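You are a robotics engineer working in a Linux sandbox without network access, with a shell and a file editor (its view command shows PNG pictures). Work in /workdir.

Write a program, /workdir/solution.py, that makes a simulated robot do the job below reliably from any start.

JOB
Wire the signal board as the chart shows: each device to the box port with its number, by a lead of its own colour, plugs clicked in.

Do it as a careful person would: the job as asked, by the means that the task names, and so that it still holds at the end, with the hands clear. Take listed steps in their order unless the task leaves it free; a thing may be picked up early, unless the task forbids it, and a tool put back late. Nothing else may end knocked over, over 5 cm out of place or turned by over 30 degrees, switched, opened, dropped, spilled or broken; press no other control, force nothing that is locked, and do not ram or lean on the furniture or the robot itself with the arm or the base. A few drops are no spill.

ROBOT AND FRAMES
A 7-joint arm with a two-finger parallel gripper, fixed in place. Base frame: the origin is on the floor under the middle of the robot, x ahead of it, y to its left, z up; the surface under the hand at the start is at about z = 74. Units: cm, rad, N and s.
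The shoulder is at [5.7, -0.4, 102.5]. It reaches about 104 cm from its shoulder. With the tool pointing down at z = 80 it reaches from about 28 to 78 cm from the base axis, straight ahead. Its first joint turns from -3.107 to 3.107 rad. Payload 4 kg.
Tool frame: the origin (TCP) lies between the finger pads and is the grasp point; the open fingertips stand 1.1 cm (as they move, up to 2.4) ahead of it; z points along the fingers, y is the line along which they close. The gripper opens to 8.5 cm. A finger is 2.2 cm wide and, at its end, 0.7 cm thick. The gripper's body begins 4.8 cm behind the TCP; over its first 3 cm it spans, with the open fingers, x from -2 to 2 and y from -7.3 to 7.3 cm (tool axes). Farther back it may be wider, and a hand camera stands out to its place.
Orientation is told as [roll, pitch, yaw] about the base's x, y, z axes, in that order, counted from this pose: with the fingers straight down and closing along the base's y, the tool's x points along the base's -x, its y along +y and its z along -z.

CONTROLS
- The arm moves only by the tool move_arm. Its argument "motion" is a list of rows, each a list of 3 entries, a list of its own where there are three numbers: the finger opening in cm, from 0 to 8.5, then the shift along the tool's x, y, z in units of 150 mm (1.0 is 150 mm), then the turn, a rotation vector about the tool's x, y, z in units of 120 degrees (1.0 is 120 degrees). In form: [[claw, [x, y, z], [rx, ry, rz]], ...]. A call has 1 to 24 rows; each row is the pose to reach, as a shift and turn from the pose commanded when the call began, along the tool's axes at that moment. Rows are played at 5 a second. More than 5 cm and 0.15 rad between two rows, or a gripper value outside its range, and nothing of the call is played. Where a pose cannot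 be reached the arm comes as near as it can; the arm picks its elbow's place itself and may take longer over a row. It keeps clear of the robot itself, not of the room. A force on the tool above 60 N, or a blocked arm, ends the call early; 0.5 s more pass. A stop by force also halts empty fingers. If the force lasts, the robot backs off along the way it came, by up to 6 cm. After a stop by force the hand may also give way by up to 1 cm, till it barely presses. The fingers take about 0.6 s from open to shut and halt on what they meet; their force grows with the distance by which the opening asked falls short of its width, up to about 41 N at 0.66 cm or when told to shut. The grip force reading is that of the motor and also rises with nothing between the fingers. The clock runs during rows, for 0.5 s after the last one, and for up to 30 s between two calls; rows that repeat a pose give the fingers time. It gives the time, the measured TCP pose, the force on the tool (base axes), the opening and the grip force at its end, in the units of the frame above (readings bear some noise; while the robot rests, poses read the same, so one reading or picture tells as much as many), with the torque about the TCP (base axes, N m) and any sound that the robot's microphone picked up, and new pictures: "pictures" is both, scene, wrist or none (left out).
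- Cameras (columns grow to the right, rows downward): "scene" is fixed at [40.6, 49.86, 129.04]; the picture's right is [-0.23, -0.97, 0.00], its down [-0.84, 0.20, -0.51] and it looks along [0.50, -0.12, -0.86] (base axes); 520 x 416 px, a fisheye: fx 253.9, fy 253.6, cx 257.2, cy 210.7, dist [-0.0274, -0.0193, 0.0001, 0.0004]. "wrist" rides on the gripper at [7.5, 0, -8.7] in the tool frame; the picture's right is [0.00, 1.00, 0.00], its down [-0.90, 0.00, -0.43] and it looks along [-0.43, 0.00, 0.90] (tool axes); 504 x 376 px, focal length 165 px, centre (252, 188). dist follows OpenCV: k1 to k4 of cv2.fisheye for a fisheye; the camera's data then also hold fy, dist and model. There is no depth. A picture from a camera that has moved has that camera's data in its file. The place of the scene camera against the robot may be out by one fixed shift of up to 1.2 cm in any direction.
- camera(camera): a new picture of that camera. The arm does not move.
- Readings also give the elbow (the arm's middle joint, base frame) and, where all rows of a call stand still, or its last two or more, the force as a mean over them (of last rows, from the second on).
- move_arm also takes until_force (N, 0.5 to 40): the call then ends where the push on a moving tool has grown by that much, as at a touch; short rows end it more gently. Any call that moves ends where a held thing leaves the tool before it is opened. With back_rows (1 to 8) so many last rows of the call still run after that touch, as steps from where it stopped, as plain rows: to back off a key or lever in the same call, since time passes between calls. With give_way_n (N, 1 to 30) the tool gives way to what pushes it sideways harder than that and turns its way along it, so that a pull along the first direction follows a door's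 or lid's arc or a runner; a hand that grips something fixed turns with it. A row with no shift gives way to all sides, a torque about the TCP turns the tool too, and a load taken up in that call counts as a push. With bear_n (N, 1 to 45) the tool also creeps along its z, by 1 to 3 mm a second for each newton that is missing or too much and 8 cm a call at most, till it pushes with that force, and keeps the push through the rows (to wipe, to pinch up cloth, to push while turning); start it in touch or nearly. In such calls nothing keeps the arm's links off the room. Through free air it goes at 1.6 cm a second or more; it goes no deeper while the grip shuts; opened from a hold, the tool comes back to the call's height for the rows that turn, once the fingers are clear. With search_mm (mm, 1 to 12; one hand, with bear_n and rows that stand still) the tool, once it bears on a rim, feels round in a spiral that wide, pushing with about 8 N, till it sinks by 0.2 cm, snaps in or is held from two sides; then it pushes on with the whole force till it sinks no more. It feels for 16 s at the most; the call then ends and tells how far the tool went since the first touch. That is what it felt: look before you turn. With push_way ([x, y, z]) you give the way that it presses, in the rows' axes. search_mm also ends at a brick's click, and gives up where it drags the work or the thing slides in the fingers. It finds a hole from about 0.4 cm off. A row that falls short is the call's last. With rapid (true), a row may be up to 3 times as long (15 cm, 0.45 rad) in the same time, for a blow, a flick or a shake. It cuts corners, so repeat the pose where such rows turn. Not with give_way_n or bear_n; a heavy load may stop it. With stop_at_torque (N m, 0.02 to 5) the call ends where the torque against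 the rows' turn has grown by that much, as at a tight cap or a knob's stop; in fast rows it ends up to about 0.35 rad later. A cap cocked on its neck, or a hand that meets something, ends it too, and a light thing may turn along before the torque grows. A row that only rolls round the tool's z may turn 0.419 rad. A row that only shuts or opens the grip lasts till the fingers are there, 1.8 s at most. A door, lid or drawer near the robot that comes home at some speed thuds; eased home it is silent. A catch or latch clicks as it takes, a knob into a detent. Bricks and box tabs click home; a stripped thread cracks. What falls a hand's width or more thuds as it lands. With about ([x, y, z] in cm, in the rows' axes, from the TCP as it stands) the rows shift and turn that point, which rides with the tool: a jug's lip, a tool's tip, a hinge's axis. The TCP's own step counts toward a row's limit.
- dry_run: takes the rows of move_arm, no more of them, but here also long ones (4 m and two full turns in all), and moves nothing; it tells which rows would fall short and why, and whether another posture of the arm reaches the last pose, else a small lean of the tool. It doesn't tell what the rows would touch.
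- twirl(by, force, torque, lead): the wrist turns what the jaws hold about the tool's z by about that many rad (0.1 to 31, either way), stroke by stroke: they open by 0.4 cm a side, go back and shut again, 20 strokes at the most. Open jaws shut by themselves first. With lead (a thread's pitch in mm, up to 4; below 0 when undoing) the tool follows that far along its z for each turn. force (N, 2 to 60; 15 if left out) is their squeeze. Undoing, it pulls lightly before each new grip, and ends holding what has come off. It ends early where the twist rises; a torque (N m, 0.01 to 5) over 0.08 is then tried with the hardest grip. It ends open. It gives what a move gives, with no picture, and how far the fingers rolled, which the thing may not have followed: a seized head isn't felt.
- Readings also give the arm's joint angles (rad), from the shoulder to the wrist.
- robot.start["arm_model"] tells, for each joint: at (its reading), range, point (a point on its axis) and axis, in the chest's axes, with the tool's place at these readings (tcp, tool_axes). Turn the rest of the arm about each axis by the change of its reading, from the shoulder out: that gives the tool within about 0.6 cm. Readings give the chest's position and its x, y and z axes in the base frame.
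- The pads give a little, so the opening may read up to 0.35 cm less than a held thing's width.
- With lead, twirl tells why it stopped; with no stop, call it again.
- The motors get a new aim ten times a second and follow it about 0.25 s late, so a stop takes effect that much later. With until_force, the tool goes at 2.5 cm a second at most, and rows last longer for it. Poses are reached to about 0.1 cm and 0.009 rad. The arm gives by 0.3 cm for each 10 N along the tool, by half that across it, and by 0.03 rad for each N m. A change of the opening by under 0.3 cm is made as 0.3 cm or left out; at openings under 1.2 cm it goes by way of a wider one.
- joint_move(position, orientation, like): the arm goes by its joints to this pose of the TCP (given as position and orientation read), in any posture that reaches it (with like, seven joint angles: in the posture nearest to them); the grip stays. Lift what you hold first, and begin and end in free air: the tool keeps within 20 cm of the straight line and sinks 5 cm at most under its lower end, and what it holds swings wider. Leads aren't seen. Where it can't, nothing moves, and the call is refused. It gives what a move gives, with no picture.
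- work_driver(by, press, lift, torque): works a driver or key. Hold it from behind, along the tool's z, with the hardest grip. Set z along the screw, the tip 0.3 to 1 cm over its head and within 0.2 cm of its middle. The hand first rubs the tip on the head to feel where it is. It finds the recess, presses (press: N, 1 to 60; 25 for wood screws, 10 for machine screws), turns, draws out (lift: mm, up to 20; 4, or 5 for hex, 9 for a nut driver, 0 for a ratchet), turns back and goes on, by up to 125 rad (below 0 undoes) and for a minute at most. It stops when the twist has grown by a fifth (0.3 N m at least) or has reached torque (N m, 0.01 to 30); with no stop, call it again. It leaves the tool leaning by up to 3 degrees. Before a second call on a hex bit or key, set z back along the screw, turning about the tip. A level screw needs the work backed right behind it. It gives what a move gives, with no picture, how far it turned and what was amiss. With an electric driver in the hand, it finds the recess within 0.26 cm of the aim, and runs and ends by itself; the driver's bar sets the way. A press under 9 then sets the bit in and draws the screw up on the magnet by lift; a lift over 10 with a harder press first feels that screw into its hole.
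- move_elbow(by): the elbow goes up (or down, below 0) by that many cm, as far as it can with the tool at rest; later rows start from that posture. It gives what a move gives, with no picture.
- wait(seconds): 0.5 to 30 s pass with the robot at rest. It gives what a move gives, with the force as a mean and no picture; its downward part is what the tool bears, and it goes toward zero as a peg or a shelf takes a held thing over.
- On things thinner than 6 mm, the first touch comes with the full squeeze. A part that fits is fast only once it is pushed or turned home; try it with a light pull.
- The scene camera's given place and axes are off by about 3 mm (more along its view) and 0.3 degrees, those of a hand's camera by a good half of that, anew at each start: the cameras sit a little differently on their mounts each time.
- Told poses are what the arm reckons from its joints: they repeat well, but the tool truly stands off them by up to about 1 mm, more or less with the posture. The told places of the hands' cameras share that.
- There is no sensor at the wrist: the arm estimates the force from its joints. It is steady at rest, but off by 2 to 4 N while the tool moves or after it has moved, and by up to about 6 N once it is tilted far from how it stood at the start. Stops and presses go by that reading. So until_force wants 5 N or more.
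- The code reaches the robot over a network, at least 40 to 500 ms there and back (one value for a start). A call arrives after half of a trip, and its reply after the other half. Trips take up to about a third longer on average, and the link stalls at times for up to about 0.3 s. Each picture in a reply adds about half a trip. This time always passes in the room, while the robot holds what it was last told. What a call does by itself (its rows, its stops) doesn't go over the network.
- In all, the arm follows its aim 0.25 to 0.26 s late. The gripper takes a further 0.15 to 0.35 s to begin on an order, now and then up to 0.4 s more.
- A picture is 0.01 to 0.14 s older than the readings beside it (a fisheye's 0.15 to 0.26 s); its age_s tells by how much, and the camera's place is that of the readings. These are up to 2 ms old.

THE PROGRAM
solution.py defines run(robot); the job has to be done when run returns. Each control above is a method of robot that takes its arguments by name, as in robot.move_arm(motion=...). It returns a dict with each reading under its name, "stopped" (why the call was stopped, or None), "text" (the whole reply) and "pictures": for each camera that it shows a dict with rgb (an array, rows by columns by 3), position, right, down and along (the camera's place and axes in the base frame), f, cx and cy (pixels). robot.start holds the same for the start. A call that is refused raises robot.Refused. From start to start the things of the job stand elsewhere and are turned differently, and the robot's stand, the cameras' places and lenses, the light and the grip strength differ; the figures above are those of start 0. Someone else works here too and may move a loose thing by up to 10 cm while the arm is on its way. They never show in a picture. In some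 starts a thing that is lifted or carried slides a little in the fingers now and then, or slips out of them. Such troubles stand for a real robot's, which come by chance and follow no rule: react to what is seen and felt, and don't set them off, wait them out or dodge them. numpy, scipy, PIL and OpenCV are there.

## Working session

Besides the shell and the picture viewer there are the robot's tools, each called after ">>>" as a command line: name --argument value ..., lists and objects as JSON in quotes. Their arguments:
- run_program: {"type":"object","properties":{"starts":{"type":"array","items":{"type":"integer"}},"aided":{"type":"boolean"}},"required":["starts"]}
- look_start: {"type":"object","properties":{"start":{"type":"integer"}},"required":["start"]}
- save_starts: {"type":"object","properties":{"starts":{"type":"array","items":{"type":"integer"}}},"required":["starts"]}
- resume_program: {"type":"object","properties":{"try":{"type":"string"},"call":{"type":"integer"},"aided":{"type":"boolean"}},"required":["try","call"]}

Start 0 reads:
time: 0.0
position: [36.28, -28.2, 105.22]
orientation: [0.0, 0.0, -0.002]
ft_force: [0.0, 0.0, 0.0]
wrist_torque: [0.0, 0.0, 0.0]
grip_width: 8.53
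grip_force: 0.1
joint angles: [-0.667, 0.257, 0.113, 1.539, -0.03, 1.349, -2.361]
elbow: [14.09, -7.09, 143.2]
chest position: [0.01, -0.01, 102.49]
chest axes: [[1.0, -0.0004, 0.0], [0.0004, 1.0, 0.0], [0.0, 0.0, 1.0]]
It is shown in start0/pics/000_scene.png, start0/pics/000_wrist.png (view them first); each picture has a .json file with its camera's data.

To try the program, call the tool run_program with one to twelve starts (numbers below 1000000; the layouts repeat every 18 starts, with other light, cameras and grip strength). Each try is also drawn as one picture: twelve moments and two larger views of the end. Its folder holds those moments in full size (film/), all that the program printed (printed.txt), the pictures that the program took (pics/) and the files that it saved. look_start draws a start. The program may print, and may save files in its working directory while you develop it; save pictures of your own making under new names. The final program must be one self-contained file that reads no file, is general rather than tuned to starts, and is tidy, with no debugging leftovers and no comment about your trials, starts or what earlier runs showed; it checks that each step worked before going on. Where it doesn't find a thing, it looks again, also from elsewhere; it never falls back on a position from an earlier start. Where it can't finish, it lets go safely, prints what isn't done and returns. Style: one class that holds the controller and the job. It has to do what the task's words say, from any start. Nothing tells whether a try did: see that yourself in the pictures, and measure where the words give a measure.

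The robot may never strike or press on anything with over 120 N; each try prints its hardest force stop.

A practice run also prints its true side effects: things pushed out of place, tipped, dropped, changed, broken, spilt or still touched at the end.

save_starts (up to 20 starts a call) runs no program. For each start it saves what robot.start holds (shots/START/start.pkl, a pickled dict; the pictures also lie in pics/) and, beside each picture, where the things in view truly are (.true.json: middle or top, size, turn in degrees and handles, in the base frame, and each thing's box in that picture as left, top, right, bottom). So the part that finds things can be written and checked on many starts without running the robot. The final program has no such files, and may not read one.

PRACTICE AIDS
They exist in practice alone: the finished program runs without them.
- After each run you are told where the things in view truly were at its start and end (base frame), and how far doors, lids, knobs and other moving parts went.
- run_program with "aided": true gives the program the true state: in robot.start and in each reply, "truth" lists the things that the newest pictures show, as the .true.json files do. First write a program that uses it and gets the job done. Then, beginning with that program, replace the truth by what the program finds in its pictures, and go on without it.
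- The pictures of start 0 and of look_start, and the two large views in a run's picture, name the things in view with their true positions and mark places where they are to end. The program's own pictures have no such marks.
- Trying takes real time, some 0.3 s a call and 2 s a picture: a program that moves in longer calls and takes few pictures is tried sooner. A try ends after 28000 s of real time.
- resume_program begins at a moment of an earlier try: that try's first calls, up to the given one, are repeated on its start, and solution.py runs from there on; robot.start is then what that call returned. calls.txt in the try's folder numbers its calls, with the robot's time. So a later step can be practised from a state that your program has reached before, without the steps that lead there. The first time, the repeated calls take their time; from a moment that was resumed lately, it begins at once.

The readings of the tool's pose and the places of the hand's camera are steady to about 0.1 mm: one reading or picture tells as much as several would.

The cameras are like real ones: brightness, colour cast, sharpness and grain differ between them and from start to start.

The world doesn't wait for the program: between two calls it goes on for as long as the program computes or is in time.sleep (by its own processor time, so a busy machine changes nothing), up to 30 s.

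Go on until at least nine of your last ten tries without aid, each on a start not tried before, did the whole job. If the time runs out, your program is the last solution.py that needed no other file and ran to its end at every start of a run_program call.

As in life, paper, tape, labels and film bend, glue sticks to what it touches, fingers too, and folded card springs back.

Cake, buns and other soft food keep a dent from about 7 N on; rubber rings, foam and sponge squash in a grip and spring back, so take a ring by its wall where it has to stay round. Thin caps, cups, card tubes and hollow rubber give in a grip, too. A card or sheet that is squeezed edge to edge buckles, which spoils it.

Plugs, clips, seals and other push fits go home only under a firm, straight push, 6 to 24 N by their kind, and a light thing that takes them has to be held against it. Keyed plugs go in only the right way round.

```bash
cd /workdir; ls -laR . | head -50; cat start0/pics/*.json; nproc; python3 -c "import cv2, numpy, scipy; print(cv2.__version__, numpy.__version__, scipy.__version__)"; pip list 2>/dev/null
```

```text
.:
total 16
drwxr-xr-x  4 agent agent 4096 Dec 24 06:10 .
drwxr-xr-x 22 root  root  4096 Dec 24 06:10 ..
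drwxr-xr-x  2 agent agent 4096 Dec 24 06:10 pics
drwxr-xr-x  3 agent agent 4096 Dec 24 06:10 start0

./pics:
total 8
drwxr-xr-x 2 agent agent 4096 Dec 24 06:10 .
drwxr-xr-x 4 agent agent 4096 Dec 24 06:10 ..

./start0:
total 12
drwxr-xr-x 3 agent agent 4096 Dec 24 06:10 .
drwxr-xr-x 4 agent agent 4096 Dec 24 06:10 ..
drwxr-xr-x 2 agent agent 4096 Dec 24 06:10 pics

./start0/pics:
total 560
drwxr-xr-x 2 agent agent   4096 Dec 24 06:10 .
drwxr-xr-x 3 agent agent   4096 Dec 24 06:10 ..
-rw-r--r-- 1 agent agent    273 Jan  1  1970 000_scene.json
-rw-r--r-- 1 agent agent 307754 Jan  1  1970 000_scene.png
-rw-r--r-- 1 agent agent    195 Jan  1  1970 000_wrist.json
-rw-r--r-- 1 agent agent 241862 Jan  1  1970 000_wrist.png
{"position": [40.6, 49.86, 129.04], "right": [-0.2339, -0.9723, 0.0], "down": [-0.8365, 0.2012, -0.5098], "along": [0.4956, -0.1192, -0.8603], "f": 253.9, "cx": 257.2, "cy": 210.7, "fy": 253.6, "dist": [-0.0274, -0.0193, 0.0001, 0.0004], "model": "fisheye", "age_s": 0.239}{"position": [28.85, -28.27, 113.84], "right": [0.0025, 1.0, 0.0003], "down": [0.9028, -0.0025, 0.4301], "along": [0.4301, -0.0008, -0.9028], "f": 165.3, "cx": 252.0, "cy": 188.0, "age_s": 0.019}2
4.12.0 2.3.5 1.16.1
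```

View /workdir/start0/pics/000_scene.png

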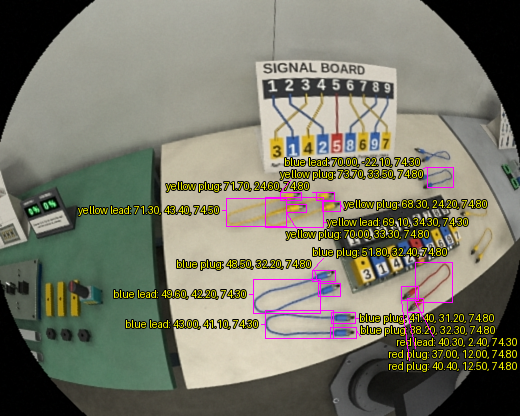

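View /workdir/start0/pics/000_wrist.png

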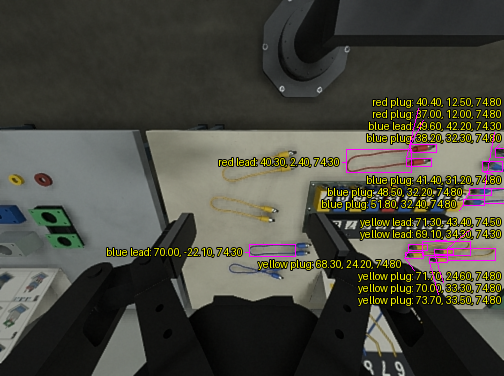

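>>> save_starts --starts '[0,1,2,3,4,5,6,7,8,9,10,11,12,13,14,15,16,17]'

```text
shots/0: start.pkl, pics/000_scene.true.json, pics/000_wrist.true.json
shots/1: start.pkl, pics/000_scene.true.json, pics/000_wrist.true.json
shots/2: start.pkl, pics/000_scene.true.json, pics/000_wrist.true.json
shots/3: start.pkl, pics/000_scene.true.json, pics/000_wrist.true.json
shots/4: start.pkl, pics/000_scene.true.json, pics/000_wrist.true.json
shots/5: start.pkl, pics/000_scene.true.json, pics/000_wrist.true.json
shots/6: start.pkl, pics/000_scene.true.json, pics/000_wrist.true.json
shots/7: start.pkl, pics/000_scene.true.json, pics/000_wrist.true.json
shots/8: start.pkl, pics/000_scene.true.json, pics/000_wrist.true.json
shots/9: start.pkl, pics/000_scene.true.json, pics/000_wrist.true.json
shots/10: start.pkl, pics/000_scene.true.json, pics/000_wrist.true.json
shots/11: start.pkl, pics/000_scene.true.json, pics/000_wrist.true.json
shots/12: start.pkl, pics/000_scene.true.json, pics/000_wrist.true.json
shots/13: start.pkl, pics/000_scene.true.json, pics/000_wrist.true.json
shots/14: start.pkl, pics/000_scene.true.json, pics/000_wrist.true.json
shots/15: start.pkl, pics/000_scene.true.json, pics/000_wrist.true.json
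shots/16: start.pkl, pics/000_scene.true.json, pics/000_wrist.true.json
shots/17: start.pkl, pics/000_scene.true.json, pics/000_wrist.true.json
```

```bash
cd /workdir; ls -R shots/0; cat shots/0/pics/000_scene.true.json; echo; python3 -c "
import pickle
d=pickle.load(open('shots/0/start.pkl','rb'))
for k,v in d.items():
    if k=='pictures':
        for c,p in v.items(): print(c,{a:(b if a!='rgb' else b.shape) for a,b in p.items()})
    else: print(k,repr(v))
"
```

```text
shots/0:
pics
start.pkl

shots/0/pics:
000_scene.json
000_scene.png
000_scene.true.json
000_wrist.json
000_wrist.png
000_wrist.true.json
{"time_s": 0.0, "things": [{"name": "yellow lead", "centre": [69.1, 34.3, 74.3], "corners": [[68.1, 26.8, 74.7], [71.5, 27.1, 74.7], [69.6, 40.9, 74.2], [66.9, 40.4, 74.2]], "top_z": 74.7, "box": [265, 197, 323, 227]}, {"name": "yellow plug", "centre": [68.3, 24.2, 74.8], "size": [1.6, 1.6, 5.3], "yaw": 111.0, "tilt": 90, "foot_top_z": [74.0, 75.6], "box": [322, 201, 340, 211]}, {"name": "yellow plug", "centre": [71.7, 24.6, 74.8], "size": [1.6, 1.6, 5.3], "yaw": 153.0, "tilt": 90, "foot_top_z": [74.0, 75.6], "box": [316, 192, 334, 200]}, {"name": "blue lead", "centre": [43.0, 41.1, 74.3], "corners": [[42.2, 33.6, 74.7], [46.0, 46.3, 74.2], [43.3, 47.0, 74.2], [39.0, 34.7, 74.7]], "top_z": 74.7, "box": [265, 310, 333, 338]}, {"name": "blue plug", "centre": [38.2, 32.3, 74.8], "size": [1.6, 1.6, 5.3], "yaw": 28.0, "tilt": 90, "foot_top_z": [74.0, 75.6], "box": [330, 327, 356, 338]}, {"name": "blue plug", "centre": [41.4, 31.2, 74.8], "size": [1.6, 1.6, 5.3], "yaw": 133.0, "tilt": 90, "foot_top_z": [74.0, 75.6], "box": [331, 312, 355, 323]}, {"name": "yellow lead", "centre": [71.3, 43.4, 74.5], "corners": [[69.9, 35.9, 74.8], [73.6, 36.0, 74.7], [72.0, 49.9, 74.3], [69.3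, 49.6, 74.6]], "top_z": 74.8, "box": [226, 198, 286, 226]}, {"name": "yellow plug", "centre": [70.0, 33.3, 74.8], "size": [1.6, 1.6, 5.3], "yaw": -7.0, "tilt": 89, "foot_top_z": [73.9, 75.8], "box": [286, 204, 306, 212]}, {"name": "yellow plug", "centre": [73.7, 33.5, 74.8], "size": [1.6, 1.6, 5.3], "yaw": 5.0, "tilt": 90, "foot_top_z": [73.9, 75.7], "box": [280, 192, 301, 200]}, {"name": "blue lead", "centre": [49.6, 42.2, 74.3], "corners": [[48.3, 34.8, 74.7], [51.7, 34.9, 74.7], [50.4, 48.2, 74.2], [48.1, 48.1, 74.2]], "top_z": 74.7, "box": [253, 279, 320, 313]}, {"name": "blue plug", "centre": [48.5, 32.2, 74.8], "size": [1.6, 1.6, 5.3], "yaw": 50.0, "tilt": 90, "foot_top_z": [74.0, 75.6], "box": [318, 283, 340, 296]}, {"name": "blue plug", "centre": [51.8, 32.4, 74.8], "size": [1.6, 1.6, 5.3], "yaw": 155.0, "tilt": 90, "foot_top_z": [74.0, 75.6], "box": [312, 270, 335, 281]}, {"name": "red lead", "centre": [40.3, 2.4, 74.3], "corners": [[39.8, -3.9, 74.2], [42.8, -3.6, 74.2], [40.8, 10.0, 74.7], [37.4, 9.4, 74.7]], "top_z": 74.7, "box": [415, 262, 452, 302]}, {"name": "red plug", "centre": [37.0, 12.0, 74.8], "size": [1.6, 1.6, 5.3], "yaw": -144.0, "tilt": 90, "foot_top_z": [74.0, 75.6], "box": [407, 298, 423, 312]}, {"name": "red plug", "centre": [40.4, 12.5, 74.8], "size": [1.6, 1.6, 5.3], "yaw": -17.0, "tilt": 90, "foot_top_z": [74.0, 75.6], "box": [401, 286, 418, 300]}, {"name": "blue lead", "centre": [70.0, -22.1, 74.3], "corners": [[69.2, -28.8, 74.2], [72.0, -28.3, 74.2], [71.2, -14.7, 74.7], [67.7, -14.7, 74.7]], "top_z": 74.7, "box": [427, 167, 453, 187]}]}
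stopped None
text 'time: 0.0\nposition: [36.28, -28.2, 105.22]\norientation: [0.0, 0.0, -0.002]\nft_force: [0.0, 0.0, 0.0]\nwrist_torque: [0.0, 0.0, 0.0]\ngrip_width: 8.53\ngrip_force: 0.1\njoint angles: [-0.667, 0.257, 0.113, 1.539, -0.03, 1.349, -2.361]\nelbow: [14.09, -7.09, 143.2]\nchest position: [0.01, -0.01, 102.49]\nchest axes: [[1.0, -0.0004, 0.0], [0.0004, 1.0, 0.0], [0.0, 0.0, 1.0]]'
time 0.0
position [36.28, -28.2, 105.22]
orientation [0.0, 0.0, -0.002]
ft_force [0.0, 0.0, 0.0]
wrist_torque [0.0, 0.0, 0.0]
grip_width 8.53
grip_force 0.1
joint angles [-0.667, 0.257, 0.113, 1.539, -0.03, 1.349, -2.361]
elbow [14.09, -7.09, 143.2]
chest position [0.01, -0.01, 102.49]
chest axes [[1.0, -0.0004, 0.0], [0.0004, 1.0, 0.0], [0.0, 0.0, 1.0]]
scene {'position': array([ 40.6 ,  49.86, 129.04]), 'right': array([-0.2339, -0.9723,  0.    ]), 'down': array([-0.8365,  0.2012, -0.5098]), 'along': array([ 0.4956, -0.1192, -0.8603]), 'f': 253.9, 'cx': 257.2, 'cy': 210.7, 'fy': 253.6, 'dist': array([-0.0274, -0.0193,  0.0001,  0.0004]), 'model': 'fisheye', 'age_s': 0.239, 'rgb': (416, 520, 3)}
wrist {'position': array([ 28.85, -28.27, 113.84]), 'right': array([2.5e-03, 1.0e+00, 3.0e-04]), 'down': array([ 0.9028, -0.0025,  0.4301]), 'along': array([ 4.301e-01, -8.000e-04, -9.028e-01]), 'f': 165.3, 'cx': 252.0, 'cy': 188.0, 'age_s': 0.019, 'rgb': (376, 504, 3)}
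arm_model {'at': [-0.66706, 0.25656, 0.11257, 1.53938, -0.02932, 1.34827, -2.36091], 'range': [[-3.05433, 3.05433], [-2.19911, 2.19911], [-3.05433, 3.05433], [0.03491, 2.53073], [-3.05433, 3.05433], [-2.04204, 2.04204], [-3.05433, 3.05433]], 'point': [[6.0, 0.0, -12.84], [5.67, -0.42, 0.0], [9.47, -4.23, 20.35], [14.11, -7.07, 40.68], [28.97, -20.95, 36.04], [36.31, -28.22, 33.69], [36.31, -28.19, 16.95]], 'axis': [[0.0, 0.0, 1.0], [0.6186, 0.7857, 0.0], [-0.1994, 0.157, -0.9673], [0.7001, 0.7135, -0.0285], [-0.6915, 0.6875, 0.2217], [0.705, 0.7092, 0.0001], [0.0006, -0.0008, 1.0]], 'slides': [False, False, False, False, False, False, False], 'tcp': [36.3, -28.18, 2.74], 'tool_axes': [[-1.0, 0.0017, 0.0006], [0.0017, 1.0, 0.0008], [-0.0006, 0.0008, -1.0]]}
```

```bash
cd /workdir; mkdir -p v; cat > view.py <<'E'
import sys,cv2,numpy as np
def up(p,s=3,box=None):
    im=cv2.imread(p)
    if box: im=im[box[1]:box[3],box[0]:box[2]]
    return cv2.resize(im,None,fx=s,fy=s,interpolation=cv2.INTER_CUBIC)
if __name__=='__main__':
    a=sys.argv
    s=float(a[3]) if len(a)>3 else 3
    box=list(map(int,a[4:8])) if len(a)>4 else None
    cv2.imwrite(a[2],up(a[1],s,box))
E
python3 view.py shots/0/pics/000_scene.png v/a.png 3; python3 view.py shots/0/pics/000_wrist.png v/b.png 3; cat shots/0/pics/000_wrist.true.json
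```

```text
{"time_s": 0.0, "things": [{"name": "yellow lead", "centre": [69.1, 34.3, 74.3], "corners": [[68.1, 26.8, 74.7], [71.5, 27.1, 74.7], [69.6, 40.9, 74.2], [66.9, 40.4, 74.2]], "top_z": 74.7, "box": [422, 241, 470, 255]}, {"name": "yellow plug", "centre": [68.3, 24.2, 74.8], "size": [1.6, 1.6, 5.3], "yaw": 111.0, "tilt": 90, "foot_top_z": [74.0, 75.6], "box": [408, 244, 427, 250]}, {"name": "yellow plug", "centre": [71.7, 24.6, 74.8], "size": [1.6, 1.6, 5.3], "yaw": 153.0, "tilt": 90, "foot_top_z": [74.0, 75.6], "box": [405, 252, 423, 258]}, {"name": "blue lead", "centre": [43.0, 41.1, 74.3], "corners": [[42.2, 33.6, 74.7], [46.0, 46.3, 74.2], [43.3, 47.0, 74.2], [39.0, 34.7, 74.7]], "top_z": 74.7}, {"name": "blue plug", "centre": [38.2, 32.3, 74.8], "size": [1.6, 1.6, 5.3], "yaw": 28.0, "tilt": 90, "foot_top_z": [74.0, 75.6], "box": [495, 148, 504, 157]}, {"name": "blue plug", "centre": [41.4, 31.2, 74.8], "size": [1.6, 1.6, 5.3], "yaw": 133.0, "tilt": 90, "foot_top_z": [74.0, 75.6], "box": [482, 161, 502, 171]}, {"name": "yellow lead", "centre": [71.3, 43.4, 74.5], "corners": [[69.9, 35.9, 74.8], [73.6, 36.0, 74.7], [72.0, 49.9, 74.3], [69.3, 49.6, 74.6]], "top_z": 74.8, "box": [447, 248, 495, 260]}, {"name": "yellow plug", "centre": [70.0, 33.3, 74.8], "size": [1.6, 1.6, 5.3], "yaw": -7.0, "tilt": 89, "foot_top_z": [73.9, 75.8], "box": [434, 249, 453, 254]}, {"name": "yellow plug", "centre": [73.7, 33.5, 74.8], "size": [1.6, 1.6, 5.3], "yaw": 5.0, "tilt": 90, "foot_top_z": [73.9, 75.7], "box": [429, 257, 447, 262]}, {"name": "blue lead", "centre": [49.6, 42.2, 74.3], "corners": [[48.3, 34.8, 74.7], [51.7, 34.9, 74.7], [50.4, 48.2, 74.2], [48.1, 48.1, 74.2]], "top_z": 74.7, "box": [484, 188, 504, 203]}, {"name": "blue plug", "centre": [48.5, 32.2, 74.8], "size":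 [1.6, 1.6, 5.3], "yaw": 50.0, "tilt": 90, "foot_top_z": [74.0, 75.6], "box": [469, 188, 491, 195]}, {"name": "blue plug", "centre": [51.8, 32.4, 74.8], "size": [1.6, 1.6, 5.3], "yaw": 155.0, "tilt": 90, "foot_top_z": [74.0, 75.6], "box": [463, 199, 484, 205]}, {"name": "red lead", "centre": [40.3, 2.4, 74.3], "corners": [[39.8, -3.9, 74.2], [42.8, -3.6, 74.2], [40.8, 10.0, 74.7], [37.4, 9.4, 74.7]], "top_z": 74.7, "box": [346, 149, 411, 172]}, {"name": "red plug", "centre": [37.0, 12.0, 74.8], "size": [1.6, 1.6, 5.3], "yaw": -144.0, "tilt": 90, "foot_top_z": [74.0, 75.6], "box": [410, 144, 436, 152]}, {"name": "red plug", "centre": [40.4, 12.5, 74.8], "size": [1.6, 1.6, 5.3], "yaw": -17.0, "tilt": 90, "foot_top_z": [74.0, 75.6], "box": [406, 158, 431, 166]}, {"name": "blue lead", "centre": [70.0, -22.1, 74.3], "corners": [[69.2, -28.8, 74.2], [72.0, -28.3, 74.2], [71.2, -14.7, 74.7], [67.7, -14.7, 74.7]], "top_z": 74.7, "box": [249, 244, 295, 256]}]}
```

View /workdir/v/a.png

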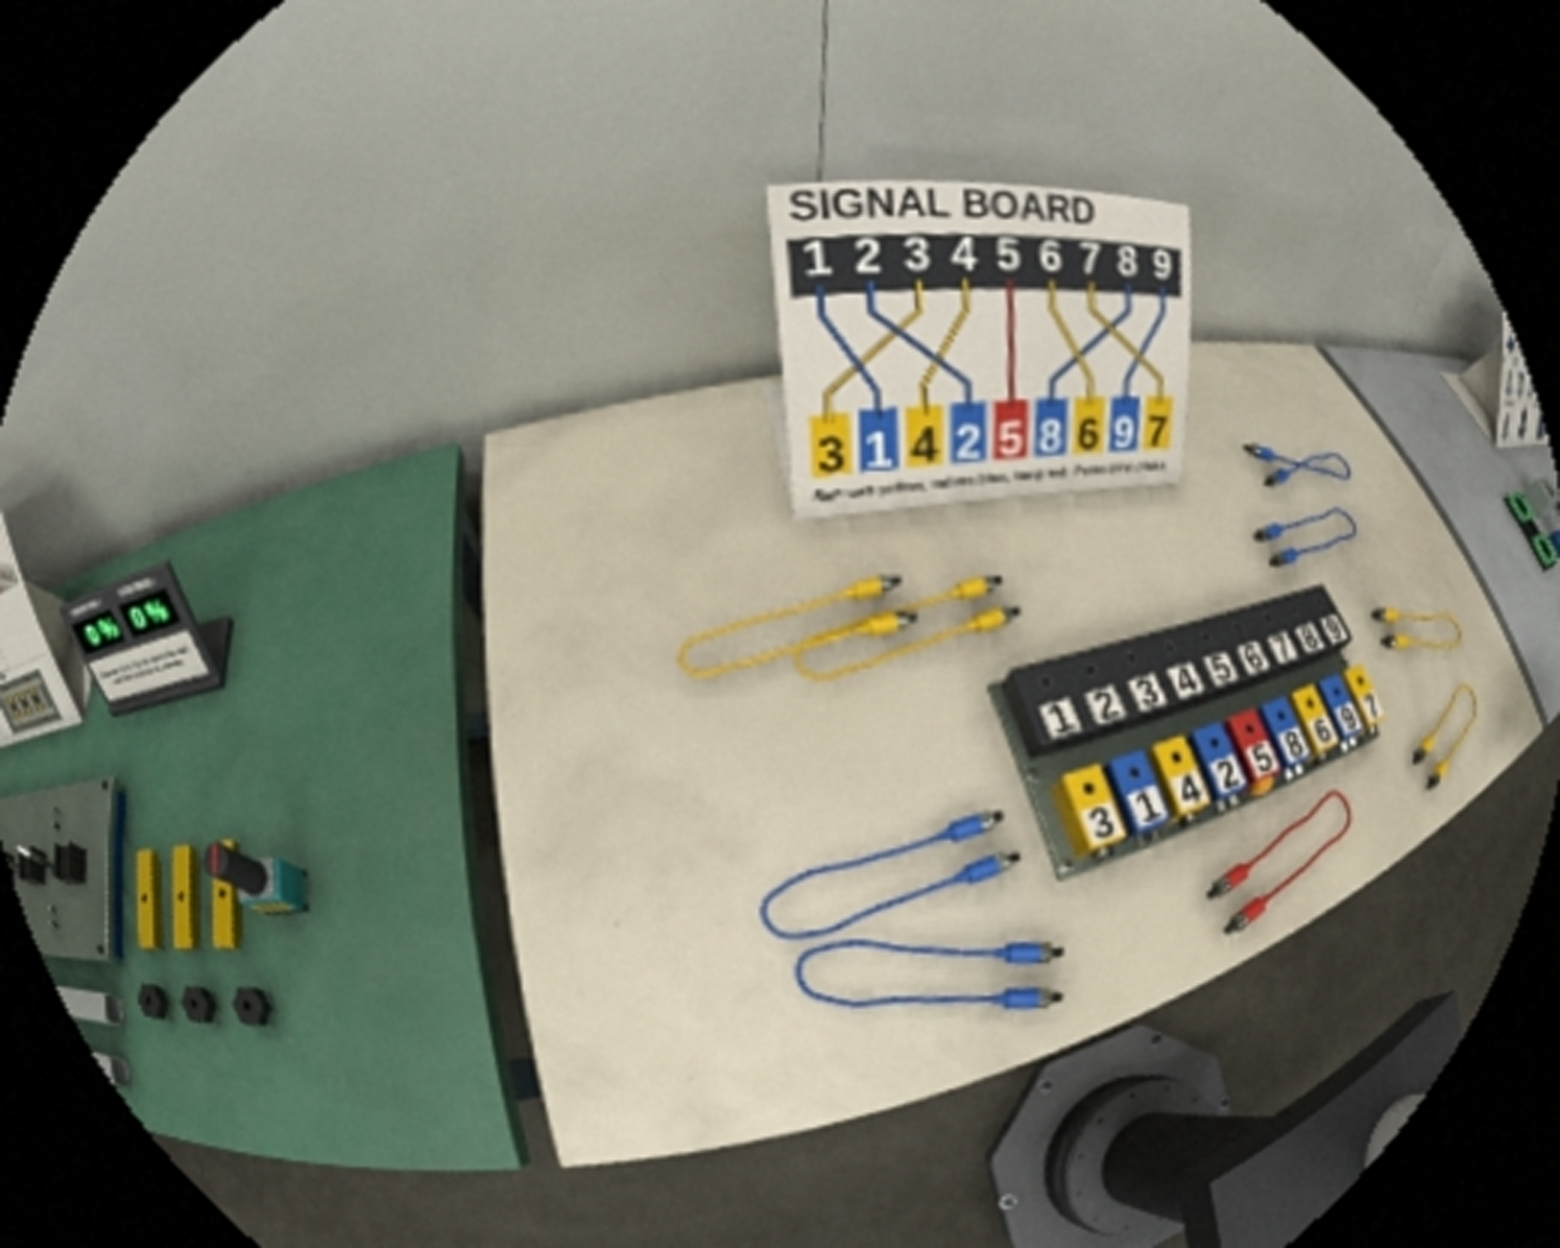

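View /workdir/v/b.png

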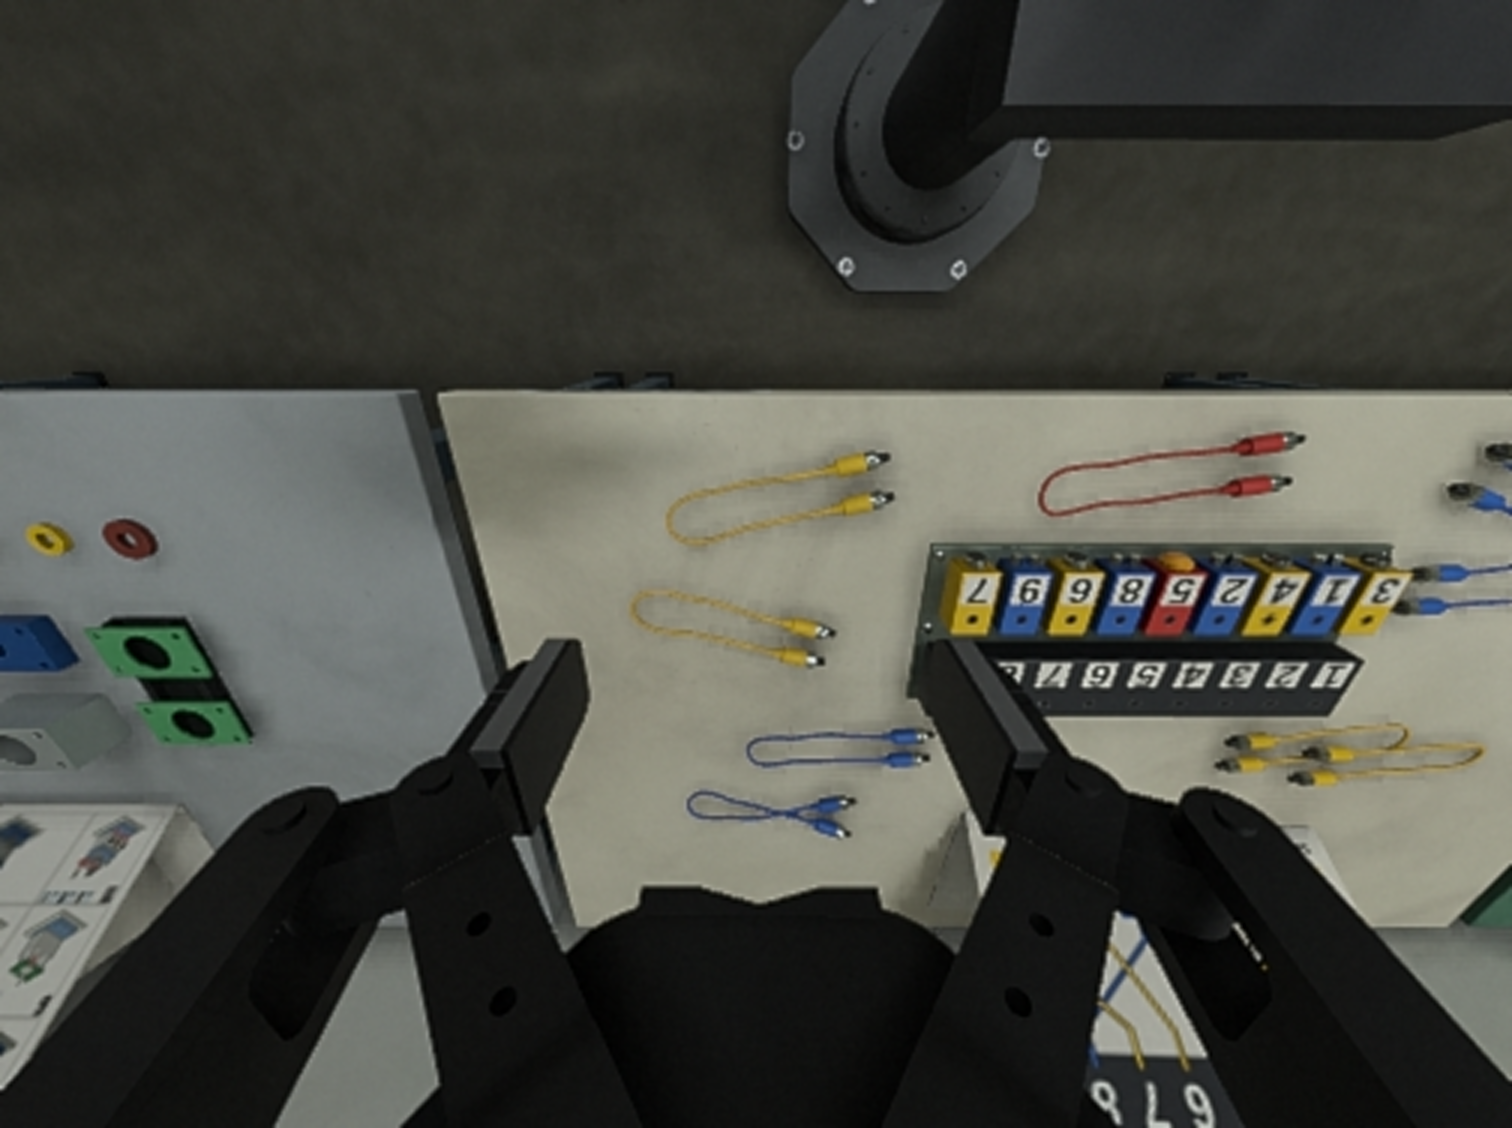

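```bash
cd /workdir; python3 - <<'E'
import cv2,numpy as np
for k in range(3):
    ims=[cv2.resize(cv2.imread(f'shots/{i}/pics/000_scene.png'),None,fx=1.3,fy=1.3,interpolation=cv2.INTER_CUBIC) for i in range(6*k,6*k+6)]
    cv2.imwrite(f'v/m{k}.png',np.vstack([np.hstack(ims[:3]),np.hstack(ims[3:])]))
    ims=[cv2.resize(cv2.imread(f'shots/{i}/pics/000_wrist.png'),None,fx=1.3,fy=1.3,interpolation=cv2.INTER_CUBIC) for i in range(6*k,6*k+6)]
    cv2.imwrite(f'v/w{k}.png',np.vstack([np.hstack(ims[:3]),np.hstack(ims[3:])]))
import pickle,json,collections
for i in range(18):
    d=pickle.load(open(f'shots/{i}/start.pkl','rb'))
    s=d['pictures']['scene'];w=d['pictures']['wrist']
    t=json.load(open(f'shots/{i}/pics/000_scene.true.json'))['things']
    print(i,d['position'],d['orientation'],d['chest position'],s['position'],s['along'],s.get('model'),s['rgb'].shape,s['f'],w['f'],w['rgb'].shape,w.get('model'),dict(collections.Counter(x['name'] for x in t)))
E
```

```text
0 [36.28, -28.2, 105.22] [0.0, 0.0, -0.002] [0.01, -0.01, 102.49] [ 40.6   49.86 129.04] [ 0.4956 -0.1192 -0.8603] fisheye (416, 520, 3) 253.9 165.3 (376, 504, 3) None {'yellow lead': 2, 'yellow plug': 4, 'blue lead': 3, 'blue plug': 4, 'red lead': 1, 'red plug': 2}
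1 [45.46, 28.36, 103.37] [0.0, 0.0, 0.0] [0.02, -0.01, 102.48] [  6.19  50.06 129.91] [ 0.9901  0.0518 -0.1302] fisheye (416, 520, 3) 253.9 165.3 (376, 504, 3) None {'yellow lead': 2, 'yellow plug': 4, 'blue lead': 3, 'blue plug': 4, 'red lead': 1, 'red plug': 2}
2 [48.19, 25.1, 102.5] [0.0, 0.0, 0.0] [-0.01, -0.01, 102.49] [ 40.24 -48.86 145.77] [ 0.2038  0.9473 -0.2472] fisheye (416, 520, 3) 253.9 165.3 (376, 504, 3) None {'yellow lead': 2, 'yellow plug': 4, 'blue lead': 3, 'blue plug': 4, 'red lead': 1, 'red plug': 2}
3 [43.19, 23.6, 107.72] [0.0, -0.002, 0.0] [-0.0, 0.01, 102.47] [  4.98 -49.31 145.09] [-0.0158  0.5755 -0.8177] fisheye (416, 520, 3) 253.9 165.3 (376, 504, 3) None {'yellow lead': 2, 'yellow plug': 4, 'blue lead': 3, 'blue plug': 4, 'red lead': 1, 'red plug': 2}
4 [45.43, 7.29, 108.95] [0.0, 0.0, -0.002] [-0.0, 0.01, 102.48] [  6.   -49.62 145.53] [ 0.8351  0.3151 -0.451 ] fisheye (416, 520, 3) 253.9 165.3 (376, 504, 3) None {'yellow lead': 2, 'yellow plug': 4, 'blue lead': 3, 'blue plug': 4, 'red lead': 1, 'red plug': 2}
5 [42.93, -16.38, 109.61] [0.0, -0.002, -0.002] [-0.0, 0.0, 102.47] [ 40.62  64.84 145.05] [ 0.5134 -0.1314 -0.848 ] fisheye (416, 520, 3) 253.9 165.3 (376, 504, 3) None {'yellow lead': 2, 'yellow plug': 4, 'blue lead': 3, 'blue plug': 4, 'red lead': 1, 'red plug': 2}
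6 [27.14, 37.1, 106.06] [0.0, 0.002, 0.0] [-0.01, -0.01, 102.48] [ 40.33  65.09 144.92] [ 0.2713  0.0756 -0.9595] fisheye (416, 520, 3) 253.9 165.3 (376, 504, 3) None {'yellow lead': 2, 'yellow plug': 4, 'blue lead': 3, 'blue plug': 4, 'red lead': 1, 'red plug': 2}
7 [45.35, 7.6, 104.18] [0.0, 0.0, -0.001] [-0.0, 0.01, 102.48] [ 21.99 -49.63 128.93] [-0.0142  0.3095 -0.9508] fisheye (416, 520, 3) 253.9 165.3 (376, 504, 3) None {'yellow lead': 2, 'yellow plug': 4, 'blue lead': 3, 'blue plug': 4, 'red lead': 1, 'red plug': 2}
8 [45.11, 10.12, 105.39] [0.001, 0.002, -0.002] [-0.01, 0.0, 102.48] [ 40.95 -49.33 129.76] [ 0.7874  0.5603 -0.257 ] fisheye (416, 520, 3) 253.9 165.3 (376, 504, 3) None {'yellow lead': 2, 'yellow plug': 3, 'blue lead': 3, 'blue plug': 5, 'red lead': 1, 'red plug': 2}
9 [42.02, -18.67, 109.65] [-0.002, -0.001, 0.002] [-0.01, -0.0, 102.48] [ 40.8  -64.1  130.06] [ 0.6661  0.7458 -0.0025] fisheye (416, 520, 3) 253.9 165.3 (376, 504, 3) None {'yellow lead': 2, 'yellow plug': 4, 'blue lead': 3, 'blue plug': 4, 'red lead': 1, 'red plug': 2}
10 [46.43, 11.96, 105.2] [0.0, 0.002, 0.0] [0.0, -0.01, 102.49] [ 40.75  64.25 145.52] [ 0.6243 -0.6313 -0.4601] fisheye (416, 520, 3) 253.9 165.3 (376, 504, 3) None {'yellow lead': 2, 'yellow plug': 4, 'blue lead': 3, 'blue plug': 4, 'red lead': 1, 'red plug': 2}
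11 [34.41, 30.52, 107.5] [0.0, 0.0, -0.002] [-0.01, 0.01, 102.46] [ 22.99 -49.79 145.42] [ 0.8266  0.1775 -0.534 ] fisheye (416, 520, 3) 253.9 165.3 (376, 504, 3) None {'yellow lead': 2, 'yellow plug': 4, 'blue lead': 3, 'blue plug': 4, 'red lead': 1, 'red plug': 2}
12 [47.76, -26.13, 104.95] [-0.003, -0.004, -0.002] [0.0, 0.02, 102.49] [  5.87  50.23 145.29] [ 0.732   0.1911 -0.6539] fisheye (416, 520, 3) 253.9 165.3 (376, 504, 3) None {'yellow lead': 2, 'yellow plug': 4, 'blue lead': 3, 'blue plug': 4, 'red lead': 1, 'red plug': 2}
13 [40.89, -25.2, 101.0] [0.0, 0.0, -0.003] [-0.02, -0.01, 102.47] [ 40.6   64.16 145.46] [ 0.4943 -0.7021 -0.5127] fisheye (416, 520, 3) 253.9 165.3 (376, 504, 3) None {'yellow lead': 2, 'yellow plug': 4, 'blue lead': 3, 'blue plug': 4, 'red lead': 1, 'red plug': 2}
14 [45.71, -5.02, 104.29] [0.0, 0.0, 0.0] [0.01, 0.0, 102.48] [  5.49  49.51 145.09] [ 0.4096 -0.41   -0.815 ] fisheye (416, 520, 3) 253.9 165.3 (376, 504, 3) None {'yellow lead': 2, 'yellow plug': 4, 'blue lead': 3, 'blue plug': 4, 'red lead': 1, 'red plug': 2}
15 [43.47, -14.94, 104.77] [0.0, 0.0, -0.002] [-0.01, -0.01, 102.5] [ 40.8   64.58 145.28] [ 0.6704 -0.3566 -0.6507] fisheye (416, 520, 3) 253.9 165.3 (376, 504, 3) None {'yellow lead': 2, 'yellow plug': 2, 'blue lead': 3, 'blue plug': 6, 'red lead': 1, 'red plug': 2}
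16 [33.64, 31.28, 101.36] [0.0, 0.002, 0.0] [-0.01, -0.0, 102.49] [ 40.74  49.96 145.12] [ 0.6093 -0.0316 -0.7923] fisheye (416, 520, 3) 253.9 165.3 (376, 504, 3) None {'yellow lead': 2, 'yellow plug': 4, 'blue lead': 3, 'blue plug': 4, 'red lead': 1, 'red plug': 2}
17 [32.82, 32.22, 106.86] [0.0, 0.0, -0.002] [-0.01, -0.0, 102.48] [  5.83 -49.51 145.34] [ 0.6888  0.4068 -0.6   ] fisheye (416, 520, 3) 253.9 165.3 (376, 504, 3) None {'yellow lead': 2, 'yellow plug': 4, 'blue lead': 3, 'blue plug': 4, 'red lead': 1, 'red plug': 2}
```

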